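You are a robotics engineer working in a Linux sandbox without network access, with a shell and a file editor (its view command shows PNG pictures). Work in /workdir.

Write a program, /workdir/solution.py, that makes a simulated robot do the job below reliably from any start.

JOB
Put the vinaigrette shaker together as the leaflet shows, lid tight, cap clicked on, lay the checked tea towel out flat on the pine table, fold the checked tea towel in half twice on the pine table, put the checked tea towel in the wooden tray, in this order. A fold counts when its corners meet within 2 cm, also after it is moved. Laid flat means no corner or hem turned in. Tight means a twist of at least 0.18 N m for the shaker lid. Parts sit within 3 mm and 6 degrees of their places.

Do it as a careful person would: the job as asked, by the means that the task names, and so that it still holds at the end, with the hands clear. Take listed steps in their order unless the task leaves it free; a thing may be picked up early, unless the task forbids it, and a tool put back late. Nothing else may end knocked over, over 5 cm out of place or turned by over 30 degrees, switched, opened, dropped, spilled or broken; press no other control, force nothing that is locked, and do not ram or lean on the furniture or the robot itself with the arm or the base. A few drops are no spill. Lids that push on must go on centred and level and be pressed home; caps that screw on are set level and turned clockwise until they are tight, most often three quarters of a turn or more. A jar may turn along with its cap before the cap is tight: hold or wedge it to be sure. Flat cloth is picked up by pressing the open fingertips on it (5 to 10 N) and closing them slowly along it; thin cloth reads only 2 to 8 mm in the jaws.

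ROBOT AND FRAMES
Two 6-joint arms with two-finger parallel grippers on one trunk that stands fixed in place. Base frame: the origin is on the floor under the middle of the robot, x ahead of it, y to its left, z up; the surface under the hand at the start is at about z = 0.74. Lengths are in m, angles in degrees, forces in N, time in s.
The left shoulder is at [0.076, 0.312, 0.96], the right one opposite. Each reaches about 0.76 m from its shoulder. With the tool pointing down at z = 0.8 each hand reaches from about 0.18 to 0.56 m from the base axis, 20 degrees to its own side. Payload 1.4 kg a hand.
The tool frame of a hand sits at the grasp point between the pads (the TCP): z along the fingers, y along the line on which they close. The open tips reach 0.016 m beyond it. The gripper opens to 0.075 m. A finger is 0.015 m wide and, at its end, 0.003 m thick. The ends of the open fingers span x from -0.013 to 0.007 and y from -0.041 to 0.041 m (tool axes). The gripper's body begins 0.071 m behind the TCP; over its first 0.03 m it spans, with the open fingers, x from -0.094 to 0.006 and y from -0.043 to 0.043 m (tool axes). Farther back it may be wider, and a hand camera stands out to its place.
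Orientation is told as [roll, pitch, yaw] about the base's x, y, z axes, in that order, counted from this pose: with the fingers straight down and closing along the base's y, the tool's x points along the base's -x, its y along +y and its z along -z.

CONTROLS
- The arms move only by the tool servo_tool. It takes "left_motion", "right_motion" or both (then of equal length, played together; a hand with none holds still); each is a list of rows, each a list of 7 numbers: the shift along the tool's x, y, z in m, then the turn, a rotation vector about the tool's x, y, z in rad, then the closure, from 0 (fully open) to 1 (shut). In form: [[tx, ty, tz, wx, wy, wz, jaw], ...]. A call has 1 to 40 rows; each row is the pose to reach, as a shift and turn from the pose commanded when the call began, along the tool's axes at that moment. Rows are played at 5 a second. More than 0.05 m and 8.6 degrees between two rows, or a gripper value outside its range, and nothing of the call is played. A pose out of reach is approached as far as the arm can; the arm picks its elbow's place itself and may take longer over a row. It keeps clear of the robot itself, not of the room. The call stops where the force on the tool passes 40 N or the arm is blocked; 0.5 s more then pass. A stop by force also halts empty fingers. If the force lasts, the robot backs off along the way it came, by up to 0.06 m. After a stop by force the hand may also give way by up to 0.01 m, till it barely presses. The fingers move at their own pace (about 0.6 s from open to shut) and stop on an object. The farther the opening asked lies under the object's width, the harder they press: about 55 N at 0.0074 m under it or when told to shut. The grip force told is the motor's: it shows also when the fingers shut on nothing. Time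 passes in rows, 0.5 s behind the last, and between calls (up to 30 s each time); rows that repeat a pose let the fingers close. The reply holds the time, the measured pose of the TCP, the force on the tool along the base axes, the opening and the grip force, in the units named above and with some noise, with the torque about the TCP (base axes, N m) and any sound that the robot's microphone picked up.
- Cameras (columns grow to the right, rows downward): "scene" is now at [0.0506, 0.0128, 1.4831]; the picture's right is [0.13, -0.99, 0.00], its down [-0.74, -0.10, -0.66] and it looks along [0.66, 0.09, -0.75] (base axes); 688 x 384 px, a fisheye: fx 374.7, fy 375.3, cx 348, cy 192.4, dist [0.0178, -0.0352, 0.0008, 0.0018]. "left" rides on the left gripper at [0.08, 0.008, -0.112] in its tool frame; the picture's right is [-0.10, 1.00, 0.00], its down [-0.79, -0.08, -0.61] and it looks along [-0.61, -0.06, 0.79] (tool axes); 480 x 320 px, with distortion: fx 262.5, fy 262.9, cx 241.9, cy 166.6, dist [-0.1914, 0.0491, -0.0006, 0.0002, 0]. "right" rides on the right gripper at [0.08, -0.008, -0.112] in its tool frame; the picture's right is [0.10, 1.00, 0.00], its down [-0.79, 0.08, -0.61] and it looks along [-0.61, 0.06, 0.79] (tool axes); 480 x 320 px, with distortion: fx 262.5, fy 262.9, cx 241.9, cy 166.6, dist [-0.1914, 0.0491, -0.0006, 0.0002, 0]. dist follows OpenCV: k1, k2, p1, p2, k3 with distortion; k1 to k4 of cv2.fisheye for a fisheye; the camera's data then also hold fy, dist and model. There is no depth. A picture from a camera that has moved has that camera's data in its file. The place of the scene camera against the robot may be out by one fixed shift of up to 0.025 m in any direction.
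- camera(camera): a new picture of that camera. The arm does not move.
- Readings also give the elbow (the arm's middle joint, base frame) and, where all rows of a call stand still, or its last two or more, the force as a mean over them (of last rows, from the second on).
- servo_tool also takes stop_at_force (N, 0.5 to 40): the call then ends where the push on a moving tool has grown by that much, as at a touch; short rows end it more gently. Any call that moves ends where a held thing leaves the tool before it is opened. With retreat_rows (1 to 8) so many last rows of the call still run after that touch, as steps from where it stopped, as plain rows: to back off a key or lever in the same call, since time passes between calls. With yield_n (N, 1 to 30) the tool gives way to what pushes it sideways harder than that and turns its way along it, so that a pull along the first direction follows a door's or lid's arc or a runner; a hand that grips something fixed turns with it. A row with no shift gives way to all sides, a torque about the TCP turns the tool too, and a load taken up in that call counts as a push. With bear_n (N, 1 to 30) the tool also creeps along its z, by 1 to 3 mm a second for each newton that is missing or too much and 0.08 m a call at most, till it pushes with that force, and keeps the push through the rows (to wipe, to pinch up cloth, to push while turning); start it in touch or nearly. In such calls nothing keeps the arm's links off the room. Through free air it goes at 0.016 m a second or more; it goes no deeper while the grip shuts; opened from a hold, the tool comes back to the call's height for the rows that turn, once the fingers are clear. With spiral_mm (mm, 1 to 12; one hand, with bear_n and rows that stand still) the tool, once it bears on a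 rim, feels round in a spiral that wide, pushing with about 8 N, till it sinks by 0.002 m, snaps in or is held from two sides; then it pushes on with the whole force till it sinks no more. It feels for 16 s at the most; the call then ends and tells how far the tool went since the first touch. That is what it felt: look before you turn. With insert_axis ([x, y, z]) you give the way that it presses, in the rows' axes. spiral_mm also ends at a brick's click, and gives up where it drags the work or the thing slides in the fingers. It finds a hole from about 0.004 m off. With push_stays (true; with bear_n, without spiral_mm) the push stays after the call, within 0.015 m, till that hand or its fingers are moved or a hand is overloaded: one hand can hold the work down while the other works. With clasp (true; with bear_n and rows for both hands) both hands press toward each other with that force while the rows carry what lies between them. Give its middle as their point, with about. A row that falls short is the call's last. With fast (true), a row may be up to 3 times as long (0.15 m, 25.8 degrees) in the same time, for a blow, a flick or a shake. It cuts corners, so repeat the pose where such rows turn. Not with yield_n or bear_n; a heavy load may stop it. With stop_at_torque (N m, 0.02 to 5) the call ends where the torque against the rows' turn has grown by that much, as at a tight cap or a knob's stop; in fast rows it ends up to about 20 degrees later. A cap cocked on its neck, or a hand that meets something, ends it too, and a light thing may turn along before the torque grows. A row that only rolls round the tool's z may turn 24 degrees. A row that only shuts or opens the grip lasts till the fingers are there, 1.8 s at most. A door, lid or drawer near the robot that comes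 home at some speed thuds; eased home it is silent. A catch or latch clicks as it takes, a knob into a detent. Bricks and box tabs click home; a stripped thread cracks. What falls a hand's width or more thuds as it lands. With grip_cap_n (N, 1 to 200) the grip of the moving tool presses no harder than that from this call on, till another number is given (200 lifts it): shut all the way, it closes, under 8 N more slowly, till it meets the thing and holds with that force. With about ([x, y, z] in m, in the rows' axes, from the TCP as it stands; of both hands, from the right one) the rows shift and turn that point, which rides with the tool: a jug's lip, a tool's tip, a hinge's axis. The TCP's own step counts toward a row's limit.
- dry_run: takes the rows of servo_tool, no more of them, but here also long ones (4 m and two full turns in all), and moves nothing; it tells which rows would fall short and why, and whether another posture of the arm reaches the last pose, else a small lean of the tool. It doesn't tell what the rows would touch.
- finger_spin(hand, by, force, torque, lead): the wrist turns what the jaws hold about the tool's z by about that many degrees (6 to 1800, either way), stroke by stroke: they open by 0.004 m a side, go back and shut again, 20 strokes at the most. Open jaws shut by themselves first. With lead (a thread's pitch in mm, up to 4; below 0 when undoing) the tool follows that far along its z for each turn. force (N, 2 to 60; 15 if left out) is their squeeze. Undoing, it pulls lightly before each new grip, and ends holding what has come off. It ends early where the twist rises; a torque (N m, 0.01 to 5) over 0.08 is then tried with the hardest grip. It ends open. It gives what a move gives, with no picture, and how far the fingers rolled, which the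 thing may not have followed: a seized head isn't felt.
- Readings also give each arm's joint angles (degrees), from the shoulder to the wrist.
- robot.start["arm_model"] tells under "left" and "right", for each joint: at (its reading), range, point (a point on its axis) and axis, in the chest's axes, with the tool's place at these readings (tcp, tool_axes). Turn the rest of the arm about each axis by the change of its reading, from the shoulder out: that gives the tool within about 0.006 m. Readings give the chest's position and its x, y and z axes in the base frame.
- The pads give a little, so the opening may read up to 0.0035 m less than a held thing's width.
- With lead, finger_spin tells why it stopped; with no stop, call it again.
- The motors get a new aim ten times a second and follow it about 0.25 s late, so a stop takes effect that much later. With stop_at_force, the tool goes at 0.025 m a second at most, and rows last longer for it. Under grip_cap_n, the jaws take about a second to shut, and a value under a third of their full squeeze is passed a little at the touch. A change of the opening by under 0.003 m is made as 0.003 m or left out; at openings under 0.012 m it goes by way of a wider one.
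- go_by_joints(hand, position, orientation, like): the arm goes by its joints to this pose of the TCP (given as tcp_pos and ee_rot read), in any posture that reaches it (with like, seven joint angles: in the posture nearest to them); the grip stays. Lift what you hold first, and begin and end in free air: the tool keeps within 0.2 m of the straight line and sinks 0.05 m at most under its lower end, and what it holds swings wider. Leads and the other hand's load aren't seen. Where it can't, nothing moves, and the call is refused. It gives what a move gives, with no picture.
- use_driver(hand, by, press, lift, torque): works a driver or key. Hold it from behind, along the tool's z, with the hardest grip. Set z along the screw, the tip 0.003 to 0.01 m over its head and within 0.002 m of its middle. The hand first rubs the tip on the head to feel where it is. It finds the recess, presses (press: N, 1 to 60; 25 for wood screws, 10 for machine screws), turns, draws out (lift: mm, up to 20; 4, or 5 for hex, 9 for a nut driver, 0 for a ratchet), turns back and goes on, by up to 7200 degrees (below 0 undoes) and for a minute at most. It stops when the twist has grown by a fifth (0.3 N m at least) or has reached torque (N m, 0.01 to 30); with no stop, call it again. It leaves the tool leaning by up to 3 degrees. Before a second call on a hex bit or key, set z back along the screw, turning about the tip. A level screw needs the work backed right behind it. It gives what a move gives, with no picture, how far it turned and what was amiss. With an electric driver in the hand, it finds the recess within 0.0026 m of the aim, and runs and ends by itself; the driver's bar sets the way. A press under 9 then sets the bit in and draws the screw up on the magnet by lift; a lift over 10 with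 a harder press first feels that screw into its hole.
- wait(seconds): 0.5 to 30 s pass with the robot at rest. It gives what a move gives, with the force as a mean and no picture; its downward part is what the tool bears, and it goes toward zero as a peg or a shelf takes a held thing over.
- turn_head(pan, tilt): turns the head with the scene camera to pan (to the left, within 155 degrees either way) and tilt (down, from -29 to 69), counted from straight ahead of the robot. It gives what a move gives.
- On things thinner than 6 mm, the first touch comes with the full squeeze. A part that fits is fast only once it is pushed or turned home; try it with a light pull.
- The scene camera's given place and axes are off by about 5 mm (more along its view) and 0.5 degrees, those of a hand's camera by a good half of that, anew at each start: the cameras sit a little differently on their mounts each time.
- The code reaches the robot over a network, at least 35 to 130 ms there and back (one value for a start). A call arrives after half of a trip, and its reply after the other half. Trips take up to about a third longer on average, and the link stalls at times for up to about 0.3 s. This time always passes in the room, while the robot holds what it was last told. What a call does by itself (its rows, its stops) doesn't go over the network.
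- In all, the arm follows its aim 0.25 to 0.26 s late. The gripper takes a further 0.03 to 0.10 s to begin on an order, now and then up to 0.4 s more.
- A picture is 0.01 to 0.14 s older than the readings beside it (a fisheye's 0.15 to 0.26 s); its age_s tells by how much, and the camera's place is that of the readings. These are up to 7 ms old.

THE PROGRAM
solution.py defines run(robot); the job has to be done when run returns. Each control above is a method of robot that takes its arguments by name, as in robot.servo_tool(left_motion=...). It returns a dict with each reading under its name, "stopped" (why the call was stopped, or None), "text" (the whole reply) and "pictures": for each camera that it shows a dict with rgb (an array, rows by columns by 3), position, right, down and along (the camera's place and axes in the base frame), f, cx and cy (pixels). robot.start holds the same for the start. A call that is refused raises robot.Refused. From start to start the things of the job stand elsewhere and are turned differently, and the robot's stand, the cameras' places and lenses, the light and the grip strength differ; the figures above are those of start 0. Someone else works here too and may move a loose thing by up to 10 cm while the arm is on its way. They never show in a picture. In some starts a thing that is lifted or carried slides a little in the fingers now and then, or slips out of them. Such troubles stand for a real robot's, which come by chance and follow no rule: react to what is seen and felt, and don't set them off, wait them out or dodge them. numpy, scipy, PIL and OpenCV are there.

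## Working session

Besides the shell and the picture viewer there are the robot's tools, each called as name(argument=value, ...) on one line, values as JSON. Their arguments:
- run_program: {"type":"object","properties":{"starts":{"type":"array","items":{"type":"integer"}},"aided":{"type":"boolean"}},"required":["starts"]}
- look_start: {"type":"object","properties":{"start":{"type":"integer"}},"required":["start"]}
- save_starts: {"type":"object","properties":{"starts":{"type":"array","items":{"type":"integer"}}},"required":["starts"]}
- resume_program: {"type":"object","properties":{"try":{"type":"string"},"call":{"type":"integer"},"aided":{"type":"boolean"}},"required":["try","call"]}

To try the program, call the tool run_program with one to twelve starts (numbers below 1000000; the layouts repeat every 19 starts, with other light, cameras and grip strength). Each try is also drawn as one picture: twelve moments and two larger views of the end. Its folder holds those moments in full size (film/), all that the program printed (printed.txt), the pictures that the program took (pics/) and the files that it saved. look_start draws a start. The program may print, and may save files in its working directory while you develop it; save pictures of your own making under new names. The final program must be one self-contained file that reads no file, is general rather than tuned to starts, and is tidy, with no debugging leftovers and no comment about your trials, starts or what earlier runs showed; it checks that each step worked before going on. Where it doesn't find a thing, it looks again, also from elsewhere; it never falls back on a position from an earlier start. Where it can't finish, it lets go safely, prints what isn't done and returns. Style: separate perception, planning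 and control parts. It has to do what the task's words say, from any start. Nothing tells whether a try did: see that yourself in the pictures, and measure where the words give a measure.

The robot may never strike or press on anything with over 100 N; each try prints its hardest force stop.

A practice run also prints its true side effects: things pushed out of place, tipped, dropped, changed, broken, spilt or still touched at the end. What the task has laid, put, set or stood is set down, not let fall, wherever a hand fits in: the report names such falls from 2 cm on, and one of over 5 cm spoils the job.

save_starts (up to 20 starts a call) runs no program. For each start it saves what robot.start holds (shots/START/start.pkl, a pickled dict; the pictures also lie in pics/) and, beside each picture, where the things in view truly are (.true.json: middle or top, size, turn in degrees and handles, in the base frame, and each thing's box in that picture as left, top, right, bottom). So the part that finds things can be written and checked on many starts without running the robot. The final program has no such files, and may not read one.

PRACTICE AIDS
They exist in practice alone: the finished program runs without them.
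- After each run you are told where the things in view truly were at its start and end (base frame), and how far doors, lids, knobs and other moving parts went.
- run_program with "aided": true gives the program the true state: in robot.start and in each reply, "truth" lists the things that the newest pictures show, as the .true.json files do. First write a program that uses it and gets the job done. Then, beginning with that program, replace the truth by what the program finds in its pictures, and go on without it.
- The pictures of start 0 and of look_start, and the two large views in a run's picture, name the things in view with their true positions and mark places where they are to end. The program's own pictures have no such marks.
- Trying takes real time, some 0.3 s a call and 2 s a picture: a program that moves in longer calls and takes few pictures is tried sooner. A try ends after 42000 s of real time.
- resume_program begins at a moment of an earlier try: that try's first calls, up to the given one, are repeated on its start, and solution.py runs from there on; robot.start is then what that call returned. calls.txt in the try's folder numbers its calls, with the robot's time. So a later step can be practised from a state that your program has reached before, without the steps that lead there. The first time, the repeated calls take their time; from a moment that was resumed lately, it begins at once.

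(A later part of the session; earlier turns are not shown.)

```bash
cd /workdir/dev; cat src/30_planning.py dbg.py mk.sh t.sh zz.sh fk.py
```

```text
# ======================================================================================
# Planning
# ======================================================================================

WIDEST = 0.075
OVERHEAD = 0.935
PLATFORM_FRONT, PLATFORM_TOP = 0.137, 0.89


def box_points(x, y, z):
    """Points all over the faces of a box, given its three ranges."""
    points = np.stack(np.meshgrid(*(np.linspace(*span, int((span[1] - span[0]) / 0.012) + 2) for span in (x, y, z))), -1)
    inner = np.zeros(points.shape[:3], bool)
    inner[1:-1, 1:-1, 1:-1] = True
    return points[~inner]


BODY_BOXES = [((-0.095, 0.012), (-0.08, 0.08), (-0.16, -0.066)), ((0.02, 0.095), (-0.022, 0.022), (-0.14, -0.097))]
BODY_POINTS = np.vstack([box_points(*box) for box in BODY_BOXES])
BODY_CORNERS = np.array([corner for box in BODY_BOXES for corner in itertools.product(*box)])


def gripper_points(gap):
    """Points on the gripper, in the tool frame. Each finger is a wedge that widens backward."""
    fingers = []
    for z in np.arange(0.016, -0.066, -0.008):
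        back = np.interp(z, (-0.065, -0.022, 0, 0.016), (-0.09, -0.04, -0.02, -0.009))
        for x in np.linspace(back, 0.006, int(-back / 0.009) + 2):
            fingers += [(x, side * (gap / 2 + out), z) for side in (-1, 1) for out in (0, 0.003 + 0.28 * (0.016 - z))]
    return np.vstack([fingers, BODY_POINTS])


def platform_gaps(points):
    return np.maximum(points[:, 0] - PLATFORM_FRONT, points[:, 2] - PLATFORM_TOP)


class Room:
    """What a gripper has to keep clear of."""

    def __init__(self, layout, parts, heap=True):
        heights = layout.heights * (layout.heights > BOARD_HEIGHT)
        if heap:
            depth = WORKTOP.cell * ndimage.distance_transform_edt(layout.heap)
            heights = np.maximum(heights, np.minimum(2 * depth, 0.075))
        self.layout = layout
        points = np.vstack([WORKTOP.points(TABLE + heights)[heights > 0]] + [part.surface() for part in parts])
        self.tree, self.plan = cKDTree(points), cKDTree(points[:, :2])

    def distance(self, points):
        """How far the nearest of the points is from anything but the table, up to 3 cm."""
        return min(self.tree.query(points, distance_upper_bound=0.03)[0].min(), platform_gaps(points).min(), 0.03)

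    def clearance(self, pose, gap):
        """The same for a gripper. Its fingertips may come near the table, the rest of it not."""
        local = gripper_points(gap)
        points = pose.to_base(local)
        over = points[:, 2] - TABLE - BOARD_HEIGHT * (self.layout.board.distance(points) < 0)
        return min(self.distance(points), (over + 0.008 * (local[:, 2] > -0.01)).min())

    def elbow_room(self, places):
        """The level distance of places from the nearest thing."""
        return self.plan.query(np.asarray(places)[..., :2])[0]


def body_gaps(balls):
    """How much room an arm's balls have before the robot keeps them from its own platform and trunk."""
    x, y, z = balls.T
    beyond = np.array([[x - 0.181, z - 0.854], [x, abs(y) - 0.2]])
    return np.linalg.norm(np.maximum(beyond, 0), axis=1).min(0) - Chain.RADII


def body_gap(arm, q):
    return body_gaps(arm.chain.balls(q)).min()


def ball_gaps(these, those):
    return norm(these[:, None] - those) - Chain.RADII[:, None] - Chain.RADII


def arm_gap(arms, poses):
    """The room between the two arms at {arm: Pose}; an arm that is not named stays where it is."""
    postures = {arm: arm.joints_for(poses[arm]) if arm in poses else arm.goal for arm in arms}
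    balls = [arm.chain.balls(q) for arm, q in postures.items()]
    hands = [arm.chain.forward(q).to_base(BODY_POINTS[::3]) for arm, q in postures.items()]
    return min(ball_gaps(*balls).min(),
               cKDTree(hands[0]).query(hands[1], distance_upper_bound=0.1)[0].min())


def leant_into_reach(arm, pose, margin=5, about=None):
    """The pose, leant about its TCP or another point no more than it takes for the arm to reach it; or None."""
    side = np.cross(heading(arm.outward(pose.p)), UP)
    for lean in sorted(range(-39, 121, 3), key=abs):
        leant = pose.turned(rotation(side * lean), pose.p if about is None else about)
        if arm.margin(leant) > margin:
            return leant
    return None


def reaching(arm, point, yaw=None, lean=0.0):
    """A pose at a point, as near to this yaw and outward lean as the arm can do."""
    out = arm.outward(point)
    yaw = out if yaw is None else out + np.clip(wrap(yaw - out), -100, 100)
    pose = leant_into_reach(arm, Pose(vec(point), tool_axes(yaw, lean, out)))
    if pose is None:
        raise Trouble(f"the {arm.name} arm does not reach {np.round(point, 2)}")
    return pose


def overhead(arm, pose, height=OVERHEAD):
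    """The pose, raised to a height at which the hand passes over everything."""
    raised = Pose(at_height(pose.p, max(pose.p[2], height)), pose.R)
    return leant_into_reach(arm, raised) or reaching(arm, raised.p)


def parking(arm):
    return Pose(vec(0.2, 0.5 * arm.side, 1.0), tool_axes(40 * arm.side, 10))


def board_viewpoints(arm, board):
    """Poses, high over the parts, from which a hand's camera sees the board in varied ways."""
    x, y = board.centre
    if arm.side > 0:
        places = [(0.24, y + 0.02, 0.94, 0), (x - 0.02, y + 0.09, 0.94, -80), (0.44, y - 0.02, 0.95, -110),
                  (x - 0.02, y - 0.09, 0.94, 75), (0.26, y - 0.17, 0.97, 40), (0.40, y - 0.2, 0.96, 70)]
    else:
        places = [(0.23, y - 0.17, 0.96, 25), (0.26, y - 0.24, 0.94, 65), (0.36, y - 0.20, 0.95, 95),
                  (0.42, y - 0.27, 0.93, 125), (0.34, y - 0.36, 0.98, 90)]
    return [reaching(arm, vec(point), yaw) for *point, yaw in places]


def tray_viewpoints(arm, tray):
    x, y = tray.centre
    places = [(x + 0.02, y - 0.02, 0.95, 40), (x + 0.09, y, 0.96, -10), (x, y - 0.03, 0.95, -95)]
    return [reaching(arm, vec(point), yaw) for *point, yaw in places]


def search_viewpoints(arm, board, wide):
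    """Poses from which the camera covers where the parts may be; `wide` gives other ones."""
    y = board.centre[1]
    if wide:
        places = [(0.3, y + 0.16, 1.0, 30), (0.48, y + 0.1, 0.97, -60), (0.5, y - 0.1, 0.97, 0),
                  (0.42, y - 0.27, 0.97, -30), (0.27, y - 0.25, 0.97, -100), (0.27, y - 0.05, 0.97, 60)]
    else:
        places = [(0.3, y + 0.05, 0.97, -60), (0.47, y, 0.96, -20), (0.45, y - 0.17, 0.96, -40), (0.3, y - 0.17, 0.97, 30)]
    return [reaching(arm, vec(point), yaw) for *point, yaw in places]


def close_viewpoints(arm, part, room):
    """Two poses from which the camera sees a part from close by and from different sides."""
    point = vec(np.clip(part.middle[0], 0.26, 0.5), part.middle[1], max(part.surface()[:, 2].max() + 0.07, 0.86))
    poses = []
    for turn in (-45, 45):
        choices = [reaching(arm, point + UP * rise, arm.outward(point) + turn) for rise in (0, 0.04, 0.08)]
        poses.append(next((pose for pose in choices if room.clearance(pose, WIDEST) > 0.025), choices[-1]))
    return poses


@dataclass
class Grasp:
    """How a kind of part is taken: the TCP's height over its foot, and the squeeze."""
    height: float
    force: float


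GRASPS = {BOTTLE: Grasp(0.105, 35), STRAINER: Grasp(0.0245, 20), LID: Grasp(0.02, 45), CAP: Grasp(0.02, 40),
          SHAKER: Grasp(LID_SEAT + 0.02, 45)}


def gap_for(kind):
    return min(2 * kind.radius + 0.022, WIDEST)


def awkwardness(arm, pose, room, gap, rise=0.04):
    """The cost of a pose that is come at from above; infinite where it can't be used."""
    poses = (pose, pose.raised(rise))
    margin = min(arm.margin(each) for each in poses)
    clearance = min(room.clearance(each, gap) for each in poses) if margin > 3 else 0
    if clearance < 0.005:
        return math.inf
    q = arm.joints_for(pose)
    spare = body_gap(arm, q)
    if spare < -0.004:
        return math.inf
    return 3 * max(1 - margin / 15, 0) + 4 * max(1 - clearance / 0.02, 0) + 6 * max(1 - spare / 0.03, 0) + abs(q[5]) / 120


def best(options):
    """The choice of the cheapest (cost, choice), or None if none can be used."""
    cost, choice = min(options, key=lambda option: option[0], default=(math.inf, None))
    return choice if cost < math.inf else None


def spun(pose, angle):
    return Pose(pose.p, pose.R @ rotation(UP * angle))


def plan_grasp(arm, part, room):
    """The tool's pose for taking a part that stands or leans, or None."""
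    options, gap = [], gap_for(part.kind)
    for lean, spin in itertools.product((0, -10, 10, -20, 20, 30), range(0, 360, 15)):
        tips = Pose(UP * (GRASPS[part.kind].height - 0.01), tool_axes(0, lean))
        pose = spun(part.pose, spin).then(tips.backed(0.01))
        options.append((awkwardness(arm, pose, room, gap) + abs(lean) / 8 + 8 * abs(pose.R[2, 1]), pose))
    return best(options)


def plan_placing(arm, grip, goal, room, roll=None):
    """The tool's pose that puts a part, held at `grip` in the tool frame, in the place of `goal`.

    The part is round, so the tool may be anywhere about its axis: by choice at this wrist roll.
    """
    options = []
    for spin in range(0, 360, 5):
        pose = spun(goal.pose, spin).then(grip.inverse())
        cost = awkwardness(arm, pose, room, gap_for(goal.kind))
        if roll is not None and cost < math.inf:
            cost += abs(arm.joints_for(pose)[5] - roll) / 8
        options.append((cost, pose))
    return best(options)


def free_places(arm, room, radius, clear):
    """Level places, in easy reach, for a foot of this radius, with their costs: `clear` off all else is best."""
    layout = room.layout
    points = Grid((0.27, 0.52), (-0.15, 0.55), 0.01).points(TABLE).reshape(-1, 3)
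    edge, space = layout.board.distance(points), room.elbow_room(points)
    points[edge < 0, 2] += BOARD_HEIGHT
    reach = norm((points - arm.chain.base)[:, :2])
    usable = (abs(edge) > radius + 0.012) & (space > radius + 0.025) & (reach < 0.42) & (reach > 0.26)
    usable &= layout.at(points, grown(layout.bare, -22)) > 0
    costs = 40 * np.maximum(clear - space, 0) + 8 * abs(reach - 0.34)
    return points[usable], costs[usable]


def plan_site(arm, room, bottle):
    """Where to stand the bottle for the work: on the pine by choice, where its rim shows best."""
    points, costs = free_places(arm, room, BOTTLE.radius, 0.11)
    left_of_board = points[:, 1] > room.layout.board.centre[1]
    costs = costs + 0.7 * (points[:, 2] > TABLE) + 0.7 * left_of_board + 2 * norm((points - bottle.middle)[:, :2])
    return best(zip(costs, points))


def plan_stand(arm, room):
    """Where the shaker is to end: beyond the board from where the towel will lie."""
    points, costs = free_places(arm, room, BOTTLE.radius, 0.11)
    return best(zip(costs + 20 * abs(room.layout.board.centre[1] + 0.13 - points[:, 1]), points))


def standing(kind, foot):
    return Part(kind, Pose(vec(foot), np.eye(3)))


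def lying_grasps(bottle, pitches, height):
    """Tool poses across a lying bottle; at a positive pitch the fingers point toward its foot."""
    for pitch, side in itertools.product(pitches, (0, 180)):
        way = bearing(-bottle.axis)
        yield pitch, Pose(bottle.at(height), tool_axes(way + side, pitch, way))


def plan_raising(arm, bottle, site, room):
    """A grasp on the lying bottle with which it can be stood on the site, or None."""
    options = []
    for pitch, pose in lying_grasps(bottle, range(30, 61, 10), 0.07):
        cost = awkwardness(arm, pose, room, WIDEST)
        if cost < math.inf and plan_placing(arm, pose.inverse().then(bottle.pose), standing(BOTTLE, site), room):
            options.append((cost + abs(pitch - 50) / 20, pose))
    return best(options)


def plan_relaying(arm, bottle, site, room):
    """A grasp on the lying bottle, and the tool's pose that lays it where it can be raised."""
    grasps = sorted(((awkwardness(arm, pose, room, WIDEST) + abs(pitch) / 25, pose)
                     for pitch, pose in lying_grasps(bottle, range(-40, 41, 10), 0.06)), key=lambda option: option[0])
    points, costs = free_places(arm, room, 0.045, 0.1)
    for (cost, grasp), point in itertools.product(grasps[:3], points[np.argsort(costs)][:60:6]):
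        for turn in (90, -90, 120, -120, 150, -150, 180) if cost < math.inf else ():
            turned = rotation(UP * (arm.outward(point) + turn - bearing(bottle.axis)))
            shift = point + UP * BOTTLE.radius - bottle.middle
            pose, laid = (each.turned(turned, bottle.middle).shifted(shift) for each in (grasp, bottle.pose))
            laid = Part(BOTTLE, laid)
            level = len({room.layout.board.distance(laid.at(height)) < 0.005 for height in (0, 0.06, 0.12)}) == 1
            if (level and room.distance(laid.surface()) > 0.015 and awkwardness(arm, pose, room, WIDEST) < 4
                    and plan_raising(arm, laid, site, room)):
                return grasp, pose
    return None


STROKE, THREAD_PITCH = 105, 0.004
MEETING = vec(0.36, 0.22, 0.99)


def screwing_grasp(arm, point):
    """The pose at a point from which the wrist has its whole stroke to turn clockwise."""
    return reaching(arm, point, arm.outward(point) + STROKE)


def screwing(arm, centre, angle):
    """The poses that turn what the tool holds clockwise about an upright, as far as the arm can."""
    poses = []
    for turned in np.linspace(0, angle, math.ceil(abs(angle) / 5) + 1)[1:]:
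        pose = arm.target.turned(rotation(-UP * turned), centre).raised(-THREAD_PITCH * max(turned, 0) / 360)
        if arm.margin(pose) < 3:
            break
        poses.append(pose)
    return poses


def bottle_hold(arm, shaker):
    """The level pose in which this arm holds the bottle that hangs from its lid."""
    point = shaker.at(0.025)
    return Pose(point, tool_axes(arm.outward(point), 90))

import pickle, time, zlib, base64, traceback
np.set_printoptions(precision=3, suppress=True, linewidth=200)
LOG = {'calls': [], 'views': [], 'lines': [], 'states': {}, 'data': []}
TRUTH = {}
CALL0 = [0]
def ncall(): return CALL0[0] + len(LOG['calls'])
def trace(*a, level=1):
    s = f'[{ncall()}] ' + ' '.join(f'{x:.4g}' if isinstance(x, (float, np.floating)) else str(x).replace('np.float64', '') for x in a)
    LOG['lines'].append(s)
    if level == 0: print(s)
    if level == 2 and a[0] != 'settle': LOG['lines'].pop()
def trace_view(v): v.call = ncall(); v.truth = dict(TRUTH); LOG['views'].append(v)
def keep(name, *a): LOG['data'].append((ncall(), name, a))
KNOWN = {h + x for h in ('left', 'right') for x in ['_tcp_pos', '_ee_rot', '_force', '_torque', '_opening', '_grip_force', '_joint angles', '_elbow', '_mean force', " joints allow a turn about the tool's z of"]} | {'time', 'chest position', 'chest axes', 'head pan, tilt'}
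class Spy:
    def __init__(s, robot):
        s.robot = robot; s.start = robot.start; s.Refused = robot.Refused; s.note(robot.start); s.t0 = time.time()
    def note(s, r):
        for t in r.get('truth') or []: TRUTH[t['name']] = t
    def __getattr__(s, name):
        def f(**a):
            r = getattr(s.robot, name)(**a); s.note(r)
            LOG['calls'].append((name, a, {k: v for k, v in r.items() if k != 'pictures'}))
            extra = [l for l in r['text'].split('\n') if l.split(':')[0] not in KNOWN and not l.startswith('stops so far')]
            if extra and name != 'camera': trace('   >', ' | '.join(extra)[:300])
            return r
        return f
def plain(o):
    if isinstance(o, Kind): return ("@kind", o.name)
    if isinstance(o, (Pose, View, Slab, Arm, Chain)) or hasattr(o, '__dataclass_fields__') or type(o).__name__ in ('Scene', 'World', 'Layout'):
        return ('@', type(o).__name__, {k: plain(v) for k, v in o.__dict__.items()})
    if isinstance(o, dict): return {plain(k) if isinstance(k, Kind) else k: plain(v) for k, v in o.items()}
    if isinstance(o, list): return [plain(v) for v in o]
    if isinstance(o, tuple): return tuple(plain(v) for v in o)
    return o
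def unplain(o):
    if isinstance(o, tuple) and len(o) == 2 and isinstance(o[0], str) and o[0] == "@kind": return KINDS[o[1]]
    if isinstance(o, tuple) and len(o) == 3 and isinstance(o[0], str) and o[0] == '@':
        x = object.__new__(globals()[o[1]]); x.__dict__.update({k: unplain(v) for k, v in o[2].items()}); return x
    if isinstance(o, dict): return {unplain(k): unplain(v) for k, v in o.items()}
    if isinstance(o, list): return [unplain(v) for v in o]
    if isinstance(o, tuple): return tuple(unplain(v) for v in o)
    return o
def checkpoint(name, rig, extra=None):
    LOG['states'][name] = (ncall(), pickle.dumps(plain((rig.arms, rig.scene_error, extra)))); trace('checkpoint', name)
def restore(robot, blob):
    n, s = pickle.loads(zlib.decompress(base64.b64decode(blob))); CALL0[0] = n
    rig = object.__new__(Rig); rig.robot = robot; rig.sounds = []
    rig.arms, rig.scene_error, extra = unplain(pickle.loads(s)); rig.left, rig.right = rig.arms; RIG[0] = rig
    return rig, extra
def save_log(robot):
    open('trace.txt', 'w').write('\n'.join(LOG['lines']) + '\n')
    pickle.dump(plain(LOG), open('log.pkl', 'wb')); print('real', round(time.time() - robot.t0), 'calls', ncall())
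def debug_run(robot, body):
    robot = Spy(robot)
    try: body(robot)
    except Exception: trace(traceback.format_exc()[-350:], level=0)
    finally: save_log(robot)
def load_log(name): return unplain(pickle.load(open(f'/workdir/runs/{name}/log.pkl', 'rb')))

TNAMES = {'shaker': 'shaker lid', 'bottle with the strainer': 'strainer insert', 'bottle': 'vinaigrette shaker', 'strainer': 'strainer insert', 'lid': 'shaker lid', 'cap': 'spout cap'}
def verdict(part):
    t = TRUTH.get(TNAMES[part.kind.name])
    return '' if not t else f"err {(((part.at(0.122) if part.kind is SHAKER else part.at(0.119) if part.kind is OPEN_SHAKER else part.middle) - t['centre']) * 1000).round(1)} t{part.tilt:.0f}/{t['tilt']}"
def truths(*names):
    return ' '.join(f"{n}{TRUTH[TNAMES[n]]['centre']}t{TRUTH[TNAMES[n]]['tilt']}y{TRUTH[TNAMES[n]]['yaw']:.0f}" for n in names or list(TNAMES)[2:] if TNAMES[n] in TRUTH)
KINDS = {k.name: k for k in (BOTTLE, STRAINER, LID, CAP, SHAKER, OPEN_SHAKER)}
def towel_truth(corner=None):
    t = TRUTH.get('checked tea towel')
    if not t: return ''
    c = np.array(t['own_corners'])
    if corner is None: return f"open {t['lies_open']} top {t['top_z']} " + ' '.join(str(x) for x in c)
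    k = norm((c - corner.tip)[:, :2]).argmin()
    return f'c{k} err {((corner.tip - c[k]) * 1000).round(0)}'
def towel_held(arm):
    RIG[0].look(arm); t = TRUTH.get('checked tea towel')
    if not t: return ''
    d = np.array(t['own_corners']) - arm.pose.to_base(TIPS); k = norm(d).argmin()
    return f'holds c{k} at {(d[k] * 1000).round(0)}'
RIG = [None]
def C(): return np.array(TRUTH['checked tea towel']['own_corners']) if 'checked tea towel' in TRUTH else np.zeros((4,3))
def mm(v): return (np.asarray(v)*1000).round(0).astype(int).tolist()
def near_truth(p,r=0.06): return {k:mm(d) for k,d in enumerate(C()-p) if norm(d)<r}
def gaps():
    c=C(); t=TRUTH.get('checked tea towel',{}); return 'c1-c0',mm(c[1]-c[0]),'c2-c3',mm(c[2]-c[3]),'c3-c0',mm(c[3]-c[0]),'max',round(1000*norm(c[:,None]-c).max()),round(1000*norm((c[:,None]-c)[...,:2]).max()),'open',t.get('lies_open'),'top',t.get('top_z')
def spy(name,*arms):
    for a in arms or [None]: RIG[0].look(a)
    trace(name,mm(C()-(0,0,TABLE)),[(mm(a.pose.to_base(TIPS)-a.target.to_base(TIPS)),near_truth(a.pose.to_base(TIPS),0.08)) for a in arms if a])
#!/bin/bash
# mk.sh LIB RUN CHECKPOINT 'body'
cd /workdir/dev; cat $1 > /tmp/x.py; printf 'def body(robot):\n    job=resume(robot); rig=job.rig; L,R=rig.arms\n    %s\n' "$4" >> /tmp/x.py; python3 build.py /tmp/x.py $2 $3
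#!/bin/bash
# t.sh RUN : trace without settle lines
grep -v settle /workdir/runs/$1/trace.txt | cut -c1-${2:-250}
#!/bin/bash
# zz.sh RUN FIRST cols scale
cd /workdir/dev; python3 z.py $1:$(python3 -c "
from env import *
print('+'.join(str(v.call) for v in load_log('$1')['views'][$2:]))") ${3:-4} ${4:-0.6}
from fake import *
src=open('/tmp/x.py').read(); exec(src)
rig=FakeRig(sys.argv[1],sys.argv[2]); layout,parts,spread=rig.extra; job=Folder(rig,layout,parts.values()); job.parts=parts; rig.room=job.room
n=rig.L['states'][sys.argv[2]][0]; rig.view=[v for v in rig.L['views'] if v.fisheye and v.call<=n+1][-1]; sol_dev.TRUTH.update(rig.view.truth)
resume=lambda r: job
if len(sys.argv)>3: exec(sys.argv[3])
import time; t0=time.time(); body(None); print(time.time()-t0,[l[10:] for l in sol_dev.LOG["lines"] if "carry" in l]); print("rows",rig.rows)
```

```bash
cd /workdir/dev; cat fake.py env.py; ./mk.sh xs.py 087_start62 fold1 'layS(job,holdS(job))'; python3 fk.py 087_start62 fold1 2>&1 | tail -20; ./t.sh 087_start62 | tail -12
```

```text
"""A kinematic stand-in that replays one scene picture, to catch plain errors in motion code."""
from env import *
class FakeRig(Rig):
    def __init__(s,run,cp='cal'):
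        s.L=load_log(run); st=unplain(pickle.loads(s.L['states'][cp][1])); s.arms,s.scene_error,s.extra=st; s.left,s.right=s.arms; s.sounds=[]; s.rows=0; sol_dev.RIG[0]=s; s.views=[]; s.room=None; s.worst=1
    def _servo(s,arms,motions,options):
        s.rows+=len(next(iter(motions.values())))
        for a in arms: a.q=a.goal.copy(); a.opening=max(a.gap,0.002); a.force=-a.load*1.2
        return False
    def play(s,tracks,**o):
        if s.room:
            for a,steps in tracks.items():
                for st in steps:
                    P=a.chain.true_pose(st.q,a.errors); c=s.room.distance(P.to_base(gripper_points(st.gap)))
                    if c<0.008: print('  close',a.name,P.p,round(c,3))
        return Rig.play(s,tracks,**o)
    def look(s,arm=None): return s.view
def guard_play(s,tracks,**o):
    n=len(next(iter(tracks.values()))); g=[arm_gap(s.arms,{a:a.chain.true_pose(tracks[a][k].q,a.errors) for a in tracks}) for k in range(n)]; b=[body_gap(a,st.q) for a in tracks for st in tracks[a]]
    if min(g)<0.028 or min(b)<0.003: print('  guard',round(min(g),3),np.argmin(g),n,round(min(b),3),[tracks[a][-1] and a.chain.forward(tracks[a][-1].q).p for a in tracks])
    return _play(s,tracks,**o)
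_play=FakeRig.play; FakeRig.play=guard_play
import sys; sys.path.insert(0,'/workdir/dev')
import build, mont, glob, json
open('/tmp/sol_dev.py','w').write(build.source(True)); sys.path.insert(0,'/tmp')
from sol_dev import *
import sol_dev
def show(ims,cols=2,scale=1.0,out='/workdir/view/a.png'): mont.mont([np.ascontiguousarray(i) for i in ims],out,cols,scale)
resume 087_start62 call 418
Traceback (most recent call last):
  File "/workdir/dev/fk.py", line 7, in <module>
    import time; t0=time.time(); body(None); print(time.time()-t0,[l[10:] for l in sol_dev.LOG["lines"] if "carry" in l]); print("rows",rig.rows)
                                 ~~~~^^^^^^
  File "<string>", line 116, in body
  File "<string>", line 92, in holdS
  File "<string>", line 83, in nose
  File "/tmp/sol_dev.py", line 2351, in plan
    raise Trouble(f"the {arm.name} hand cannot get at the towel")
sol_dev.Trouble: the right hand cannot get at the towel
[424] pressed [([-8, -9, 1], (6.4)), ([-6, 8, 8], (4.9))]
[425] [array([ 2.7, -0.6,  3.4]), array([-4.6, -2.2,  0.7])]
[429] turned c1-c0 [-230, 437, 1] c2-c3 [-226, 436, 7] c3-c0 [7, 9, 0] max 496 496 open 0.5 top 0.755
[429] checkpoint turned
[430] sheet [184, 506] 28.5 [364, -35, 740]
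[430] dge2
    rig=job.rig; way=heading(S.yaw+90*axis); poses=plan_pair(rig.arms,spots,bearing(way)+90,job.room,gap)
                                                   ~~~~~~~~~^^^^^^^^^^^^^^^^^^^^^^^^^^^^^^^^^^^^^^^^^^^^^
  File "solution.py", line 2650, in plan_pair
    raise Trouble('no room for both hands')
<run_path>.Trouble: no room for both hands
```

```bash
cd /workdir/dev; sed -n 1,215p src/10_geometry.py
```

```text
"""Assembles the vinaigrette shaker, then lays out, folds and puts away the tea towel.

The file has five parts: geometry, perception (pictures to things), planning (things to
poses), control (poses to calls on the robot) and the job itself. Lengths are in metres,
angles in degrees, and poses are true ones: the readings are corrected by a calibration
that the robot makes at the start.
"""
import contextlib
import functools
import itertools
import math
import re
from dataclasses import dataclass, replace

import cv2
import numpy as np
from scipy import ndimage
from scipy.optimize import least_squares
from scipy.spatial import cKDTree
from scipy.spatial.transform import Rotation

TABLE = 0.74
UP = np.array([0.0, 0.0, 1.0])


class Trouble(Exception):
    """A step of the job did not work out."""


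class Dropped(Trouble):
    """What a hand held has left it."""


# ======================================================================================
# Geometry
# ======================================================================================

def vec(*parts):
    return np.hstack(parts).astype(float)


def norm(v):
    return np.linalg.norm(v, axis=-1)


def unit(v):
    return v / np.maximum(norm(v), 1e-12)[..., None]


def heading(angle):
    """The level unit vector at this angle from the base's x."""
    return vec(math.cos(math.radians(angle)), math.sin(math.radians(angle)), 0)


def bearing(v):
    return math.degrees(math.atan2(v[1], v[0]))


def wrap(angle, period=360):
    return (angle + period / 2) % period - period / 2


def angle_between(a, b):
    return math.degrees(math.acos(np.clip(unit(a) @ unit(b), -1, 1)))


def at_height(point, z):
    return vec(point[0], point[1], z)


def rotation(rotvec):
    """The matrix of a rotation vector given in degrees."""
    return cv2.Rodrigues(np.radians(np.asarray(rotvec, float)))[0]


def rotvec_of(matrix):
    return Rotation.from_matrix(matrix).as_rotvec(degrees=True)


def rotation_between(a, b):
    return rotation(unit(np.cross(a, b)) * angle_between(a, b))


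def cross2(a, b):
    return a[..., 0] * b[..., 1] - a[..., 1] * b[..., 0]


FINGERS_DOWN = np.diag([-1.0, 1.0, -1.0])


def tool_axes(yaw, lean=0.0, toward=None):
    """Fingers down, turned by yaw, then their tips leant toward a bearing (yaw if none)."""
    side = np.cross(heading(yaw if toward is None else toward), UP)
    return rotation(side * lean) @ rotation(UP * yaw) @ FINGERS_DOWN


@dataclass
class Pose:
    p: np.ndarray
    R: np.ndarray

    def shifted(self, shift):
        return Pose(self.p + shift, self.R)

    def raised(self, height):
        return self.shifted(UP * height)

    def backed(self, distance):
        return self.shifted(-self.R[:, 2] * distance)

    def turned(self, turn, about):
        return Pose(about + turn @ (self.p - about), turn @ self.R)

    def toward(self, other, share):
        return Pose(self.p + (other.p - self.p) * share,
                    self.R @ rotation(rotvec_of(self.R.T @ other.R) * share))

    def to_base(self, points):
        return self.p + points @ self.R.T

    def to_local(self, points):
        return (points - self.p) @ self.R

    def then(self, local):
        return Pose(self.to_base(local.p), self.R @ local.R)

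    def inverse(self):
        return Pose(-self.p @ self.R, self.R.T)


class Chain:
    """The kinematics of one arm, with its joints' stiffness and friction."""

    LOW = np.array([-148.0, -88, 35, -88, -88, -118])
    HIGH = np.array([148.0, 118, 175, 88, 88, 118])
    AXES = np.array([[0.0, 0, 1], [0, 1, 0], [0, 1, 0], [0, 1, 0], [0, 0, 1], [1, 0, 0]])
    LINKS = np.array([[0.02, 0, 0], [0, 0, 0.264], [0.245, 0, 0.06], [0.074, 0, 0], [0, 0, 0],
                      [0.1663, 0, -0.044]])
    ZERO = np.array([0.0, 0, 90, 0, 0, 0])
    FLANGE = np.array([[0.0, 0, 1], [0, 1, 0], [-1, 0, 0]])
    STIFFNESS = np.radians([80.0, 75, 80, 14, 10, 10])
    HAND_BALLS = np.array([[-0.044, 0, -0.125], [-0.044, 0, -0.085], [-0.035, 0, -0.045], [-0.015, 0, -0.005],
                           [0.08, 0, -0.112]])
    RADII = vec([0.06] * 2, [0.046] * 5, [0.065] * 3, 0.035, 0.055, 0.048, 0.04, 0.025, 0.025)

    def __init__(self, side):
        self.base = vec(0.06, 0.3 * side, 0.96)

    def frames(self, q):
        """The tool's pose, and a point on each joint's axis with that axis."""
        p, R, points, axes = self.base, np.eye(3), [], []
        for axis, angle, link in zip(self.AXES, q - self.ZERO, self.LINKS):
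            points.append(p)
            axes.append(R @ axis)
            R = R @ rotation(axis * angle)
            p = p + R @ link
        return Pose(p, R @ self.FLANGE), np.array(points), np.array(axes)

    def forward(self, q):
        return self.frames(q)[0]

    def balls(self, q):
        """The centres of the balls, of RADII, that enclose forearm, wrist and hand."""
        pose, points, axes = self.frames(q)
        return np.vstack([np.linspace(points[2], points[3], 8)[:7], np.linspace(points[3], points[4], 3),
                          points[4] + 0.07 * axes[4], pose.to_base(self.HAND_BALLS)])

    def inverse(self, pose):
        """The joint angles for a pose, or None where it is too far away."""
        wrist = pose.p - pose.R @ vec(0.044, 0, 0.1663) - self.base
        pan = bearing(wrist)
        local = rotation(-UP * pan) @ pose.R
        yaw = math.asin(min(max(local[1, 2], -1), 1))
        pitch = math.atan2(-local[2, 2], local[0, 2])
        hand = rotation((0, math.degrees(pitch), 0)) @ rotation(UP * math.degrees(yaw))
        rest = hand.T @ local @ self.FLANGE.T
        out = math.hypot(wrist[0], wrist[1]) - 0.02 - 0.074 * math.cos(pitch)
        up = wrist[2] + 0.074 * math.sin(pitch)
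        upper, fore = 0.264, math.hypot(0.245, 0.06)
        cosine = (out * out + up * up - upper * upper - fore * fore) / (2 * upper * fore)
        if abs(cosine) > 1:
            return None
        bend = math.acos(cosine)
        shoulder = math.atan2(out, up) - math.atan2(fore * math.sin(bend), upper + fore * cosine)
        elbow = bend + math.atan2(0.06, 0.245)
        return np.degrees([math.radians(pan), shoulder, elbow, pitch - shoulder - elbow + math.pi / 2,
                           yaw, math.atan2(rest[2, 1], rest[1, 1])])

    def true_pose(self, q, errors):
        """Where the tool is at a reading, given six joint offsets and the base's shift (mm)."""
        return self.forward(q + errors[:6] + self._sag(q)).shifted(errors[6:9] / 1000)

    def reading_for(self, pose, errors):
        q = self.inverse(pose.shifted(-errors[6:9] / 1000))
        return None if q is None else q - errors[:6] - self._sag(q - errors[:6])

    @staticmethod
    def _sag(q):
        """The wrist droops as the hand is held out."""
        return vec(0, 0, 0, 0.65 * math.sin(math.radians(q[1] + q[2] + q[3])), 0, 0)

    def margin(self, q):
        return -99.0 if q is None else min((q - self.LOW).min(), (self.HIGH - q).min())

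    def deflection(self, q, force):
        """How far the joints' aims have to lead for the tool to push with this force."""
        pose, points, axes = self.frames(q)
        return np.cross(axes, pose.p - points) @ force / self.STIFFNESS

    def play(self, q):
        """How far each joint trails its aim by friction. The shoulder's grows with its load."""
        pose, points, axes = self.frames(q)
        lever = np.cross(points[[2, 3, 5]] - points[1], -UP) @ axes[1]
        load = abs(lever @ (10.8, 7.1, 13.0))
        return vec(0.42, 0.33 + 0.11 * load, 0.88, 0.85, 0.7, 0.8)
```

```bash
cd /workdir/dev; cat > /tmp/dg.py <<'EOF'
from fake import *
exec(open('xs.py').read())
run,cpn='087_start62','fold1'
rig=FakeRig(run,cpn); layout,parts,spread=rig.extra; job=Folder(rig,layout,parts.values()); job.parts=parts; rig.room=job.room
n=rig.L['states'][cpn][0]; rig.view=[v for v in rig.L['views'] if v.fisheye and v.call<=n+1][-1]; sol_dev.TRUTH.update(rig.view.truth)
L,R=rig.arms; S=sheet(job); hem,end=S.corner(1,1),S.corner(-1,1); print(S.yaw,hem,end,layout.board.corners(),layout.tray.corners())
nose(job,L,hem,[(0,S.yaw-135),(1,S.yaw-120)],hem.inward*0.024,0.062); stL=station_of(L); print(stL)
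job.carry({L:[replace(stL,point=stL.point+vec(-0.005,0,0.04),lean=heading(S.yaw+195)*35)]},hold=0)
print(station_of(L))
for yaw in (90,-90,60,120):
  for pitch in (0,16,24,32,40,-16,-24,-32,-40):
    pose=tips_at(end.tip+vec(0.008,-0.016,0),tool_axes(S.yaw+yaw,pitch)); m=R.margin(pose)
    if m>0: print(yaw,pitch,round(m),round(job.room.clearance(pose,0.05),3),round(body_gap(R,R.joints_for(pose)),3),round(arm_gap(rig.arms,{R:pose}),3))
EOF
cp /tmp/dg.py e1.py; python3 e1.py
```

```text
-0.40285381343022664 Corner(tip=array([0.487, 0.201, 0.74 ]), inward=array([-0.712, -0.702, -0.   ]), angle=90) Corner(tip=array([0.309, 0.201, 0.74 ]), inward=array([ 0.702, -0.712, -0.   ]), angle=90) [[0.232 0.217]
 [0.471 0.199]
 [0.484 0.369]
 [0.245 0.387]] [[ 0.166 -0.529]
 [ 0.468 -0.572]
 [ 0.501 -0.34 ]
 [ 0.199 -0.296]]
Station(point=array([0.471, 0.184, 0.759]), yaw=-120.40285381343021, lean=array([-0.,  0.,  0.]))
Station(point=array([0.466, 0.184, 0.799]), yaw=-120.40617788785885, lean=array([-6.101, -7.556,  0.   ]))
90 24 21 0.008 0.097 0.003
90 32 37 0.008 0.096 0.004
90 40 49 0.008 0.092 0.003
60 24 26 0.008 0.062 0.007
60 32 43 0.008 0.057 0.005
60 40 55 0.008 0.053 0.009
120 24 1 0.008 0.102 -0.007
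120 32 15 0.008 0.109 -0.025
120 40 24 0.008 0.115 -0.039
```

```bash
cd /workdir/dev; cat > e2.py <<'EOF'
from fake import *
rig=FakeRig('087_start62','fold1'); L,R=rig.arms
lay=pickle.load(open('layouts.pkl','rb'))
def opts(arm,spot,yaws,room,gap):
    o=[]
    for (c,yaw),pitch in itertools.product(yaws,range(-42,43,6)):
        pose=tips_at(spot,tool_axes(yaw,pitch)); cost=c+0.5*awkwardness(arm,pose,room,gap)+(pitch/22)**2
        if cost<math.inf: o.append((cost,pose,round(wrap(yaw)),pitch))
    return sorted(o,key=lambda x:x[0])[:25]
def pair(spec,room,gap):
    O={a:opts(a,s,y,room,gap) for a,(s,y) in spec.items()}
    for picks in sorted(itertools.product(*O.values()),key=lambda p:sum(x[0] for x in p)):
        g=arm_gap(rig.arms,dict(zip(O,(p[1] for p in picks))))
        if g>0.027: return round(sum(p[0] for p in picks),1),[(a.name[0],p[2],p[3]) for a,p in zip(O,picks)],round(g,3)
    return [len(o) for o in O.values()]
if __name__=='__main__':
  for k,(run,l) in sorted(lay.items()):
    layout=unplain(l); room=Room(layout,[],heap=False); s=plan_spread(layout); c=vec(s.centre,TABLE)+vec(0.015,0,0); u,v=heading(s.yaw),heading(s.yaw+90)
    at=lambda a,b: c+u*a+v*b
    ast=lambda inw:[(abs(t)/15,s.yaw+inw+side+t) for side in (0,180) for t in (0,15,-15,30,-30)]
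    B=pair({R:(at(-0.153,0.228),ast(-45)),L:(at(0.153,0.228),ast(-135))},room,0.06)
    y=[(0,s.yaw),(0,s.yaw+180)]
    C1=pair({L:(at(-0.158,0),y),R:(at(0.158,0),y)},room,0.056); C2=pair({R:(at(-0.158,0),y),L:(at(0.158,0),y)},room,0.056)
    print(k,mm(s.centre),s.yaw,'B',B,'C1',C1,'C2',C2)
EOF
time python3 e2.py
```

```text
0 [387, -80] 0 B (np.float64(6.4), [('r', 120, 30), ('l', 45, 18)], np.float64(0.031)) C1 [5, 4] C2 [5, 1]
1 [412, -55] -6 B (np.float64(10.5), [('r', 99, 36), ('l', 24, 30)], np.float64(0.03)) C1 [4, 3] C2 [6, 1]
2 [412, 10] -6 B [0, 23] C1 [6, 2] C2 [7, 2]
3 [387, -85] 0 B (np.float64(4.7), [('r', -45, -18), ('l', 45, 18)], np.float64(0.038)) C1 [5, 4] C2 [5, 1]
4 [387, -80] 0 B (np.float64(6.7), [('r', 105, 24), ('l', 45, 18)], np.float64(0.029)) C1 [5, 4] C2 [5, 1]
5 [404, -45] -4 B (np.float64(8.7), [('r', 101, 36), ('l', 41, 24)], np.float64(0.03)) C1 [5, 3] C2 [6, 1]
6 [395, -10] -2 B [0, 25] C1 [6, 3] C2 [6, 3]
7 [395, -25] -2 B [0, 25] C1 [6, 3] C2 [6, 2]
9 [387, 15] 0 B (np.float64(6.9), [('r', 120, 36), ('l', 45, 6)], np.float64(0.028)) C1 [5, 2] C2 [4, 4]
10 [387, -25] 0 B [0, 25] C1 [6, 3] C2 [5, 3]
16 [387, -140] 0 B [0, 23] C1 [3, 5] C2 [5, 0]
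real	0m5.279s
user	0m5.358s
sys	0m0.084s
```

```bash
cd /workdir/dev; cat > e3.py <<'EOF'
from e2 import *
for k,(run,l) in sorted(lay.items()):
    layout=unplain(l); room=Room(layout,[],heap=False); s=plan_spread(layout); P=WORKTOP.points(0)[layout.leaflet]
    print(k,mm(s.centre),'board y',mm(layout.board.corners()[:,1].min()),'tray y',mm(layout.tray.corners()[:,1].max()),'leaflet',mm(P.min(0)[:2]),mm(P.max(0)[:2]))
    for x,yaw,dy in ((0.38,0,0),(0.35,0,0),(0.38,15,0),(0.38,-12,0),(0.36,0,-0.04)):
        c=vec(x,s.centre[1]+dy,TABLE); u,v=heading(yaw),heading(yaw+90); at=lambda a,b: c+u*a+v*b
        ast=lambda inw:[(abs(t)/15,yaw+inw+side+t) for side in (0,180) for t in (0,15,-15,30,-30)]
        cr=[(abs(t)/10,yaw+side+t) for side in (90,-90) for t in (0,15,-15)]
        print('   ',x,yaw,dy,pair({R:(at(-0.08,0.228),cr),L:(at(0.07,0.228),ast(-135))},room,0.056),' hem near:',pair({R:(at(-0.07,0.228),ast(-45)),L:(at(0.08,0.228),cr)},room,0.056))
EOF
sed -i 's/\[:25\]/[:40]/; s/return round(sum(p\[0\] for p in picks),1)/return float(round(sum(p[0] for p in picks),1))/; s/,round(g,3)$/,float(round(g,3))/' e2.py; time python3 e3.py
```

```text
0 [387, -80] board y 160 tray y -348 leaflet [616, -416] [796, 60]
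    0.38 0 0 [18, 13]  hem near: [15, 40]
    0.35 0 0 (9.0, [('r', 90, 36), ('l', 75, -24)], 0.031)  hem near: [18, 40]
    0.38 15 0 [26, 4]  hem near: [40, 4]
    0.38 -12 0 [9, 40]  hem near: [6, 40]
    0.36 0 -0.04 (5.0, [('r', 90, 12), ('l', 45, -30)], 0.031)  hem near: [40, 40]
1 [412, -55] board y 167 tray y -296 leaflet [652, -404] [796, 68]
    0.38 0 0 [15, 2]  hem near: [7, 2]
    0.35 0 0 [18, 5]  hem near: [14, 5]
    0.38 15 0 [22, 0]  hem near: [40, 0]
    0.38 -12 0 [4, 11]  hem near: [2, 40]
    0.36 0 -0.04 (5.4, [('r', 90, 18), ('l', 45, -30)], 0.031)  hem near: [40, 40]
2 [412, 10] board y 206 tray y -228 leaflet [676, -236] [796, 224]
    0.38 0 0 [0, 0]  hem near: [0, 0]
    0.35 0 0 [0, 0]  hem near: [0, 0]
    0.38 15 0 [7, 0]  hem near: [0, 0]
    0.38 -12 0 [0, 18]  hem near: [0, 30]
    0.36 0 -0.04 [14, 11]  hem near: [11, 35]
3 [387, -85] board y 166 tray y -352 leaflet [624, -316] [796, 152]
    0.38 0 0 (7.9, [('r', 75, 24), ('l', 60, -24)], 0.029)  hem near: [28, 40]
    0.35 0 0 (7.9, [('r', 75, 24), ('l', 60, -24)], 0.029)  hem near: [29, 40]
    0.38 15 0 (9.1, [('r', 105, 36), ('l', 90, -24)], 0.035)  hem near: (12.3, [('r', -60, -24), ('l', -90, 42)], 0.031)
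    0.38 -12 0 (10.4, [('r', 63, 42), ('l', 63, -12)], 0.028)  hem near: [10, 40]
    0.36 0 -0.04 (5.0, [('r', 90, 12), ('l', 45, -30)], 0.031)  hem near: (7.9, [('r', 150, -6), ('l', 75, -24)], 0.029)
4 [387, -80] board y 164 tray y -349 leaflet [600, -308] [796, 164]
    0.38 0 0 (9.0, [('r', 90, 36), ('l', 75, -24)], 0.031)  hem near: [14, 40]
    0.35 0 0 (9.0, [('r', 90, 36), ('l', 75, -24)], 0.031)  hem near: [16, 40]
    0.38 15 0 (12.5, [('r', -60, -24), ('l', -90, 42)], 0.031)  hem near: [40, 4]
    0.38 -12 0 [6, 40]  hem near: [6, 40]
    0.36 0 -0.04 (5.0, [('r', 90, 12), ('l', 45, -30)], 0.031)  hem near: [40, 40]
5 [404, -45] board y 199 tray y -296 leaflet [660, -188] [796, 272]
    0.38 0 0 (8.9, [('r', 90, 36), ('l', 75, -24)], 0.031)  hem near: [14, 40]
    0.35 0 0 (8.9, [('r', 90, 36), ('l', 75, -24)], 0.031)  hem near: [24, 40]
    0.38 15 0 (9.0, [('r', 105, 36), ('l', 90, -24)], 0.036)  hem near: (12.3, [('r', -60, -36), ('l', -90, 30)], 0.028)
    0.38 -12 0 (10.2, [('r', 63, 42), ('l', 63, -12)], 0.028)  hem near: [5, 40]
    0.36 0 -0.04 [21, 40]  hem near: [40, 40]
6 [395, -10] board y 180 tray y -273 leaflet [604, -412] [796, 76]
    0.38 0 0 [0, 0]  hem near: [0, 0]
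    0.35 0 0 [0, 0]  hem near: [0, 0]
    0.38 15 0 [13, 0]  hem near: [0, 0]
    0.38 -12 0 [0, 40]  hem near: [0, 40]
    0.36 0 -0.04 [15, 9]  hem near: [16, 36]
7 [395, -25] board y 174 tray y -275 leaflet [648, -272] [796, 200]
    0.38 0 0 [0, 40]  hem near: [0, 40]
    0.35 0 0 [2, 0]  hem near: [0, 0]
    0.38 15 0 [17, 0]  hem near: [16, 0]
    0.38 -12 0 [0, 40]  hem near: [0, 40]
    0.36 0 -0.04 (10.5, [('r', 75, 42), ('l', 30, -24)], 0.027)  hem near: (8.7, [('r', 165, -6), ('l', 90, -24)], 0.028)
9 [387, 15] board y 238 tray y -249 leaflet [628, -248] [796, 232]
    0.38 0 0 [8, 0]  hem near: [2, 8]
    0.35 0 0 [9, 2]  hem near: [3, 1]
    0.38 15 0 [13, 0]  hem near: [9, 0]
    0.38 -12 0 [0, 40]  hem near: [0, 40]
    0.36 0 -0.04 [13, 40]  hem near: [11, 40]
10 [387, -25] board y 161 tray y -287 leaflet [628, -384] [796, 96]
    0.38 0 0 [0, 0]  hem near: [0, 0]
    0.35 0 0 [0, 0]  hem near: [0, 0]
    0.38 15 0 [0, 0]  hem near: [0, 0]
    0.38 -12 0 [0, 25]  hem near: [0, 40]
    0.36 0 -0.04 [2, 0]  hem near: [0, 0]
16 [387, -140] board y 62 tray y -401 leaflet [600, -404] [796, 92]
    0.38 0 0 [0, 0]  hem near: [0, 0]
    0.35 0 0 [0, 0]  hem near: [0, 0]
    0.38 15 0 [7, 0]  hem near: [0, 0]
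    0.38 -12 0 [0, 31]  hem near: [0, 40]
    0.36 0 -0.04 (9.1, [('r', 90, 36), ('l', 75, -24)], 0.031)  hem near: (11.7, [('r', -75, -36), ('l', -90, 36)], 0.028)
real	0m42.899s
user	0m42.702s
sys	0m0.059s
```

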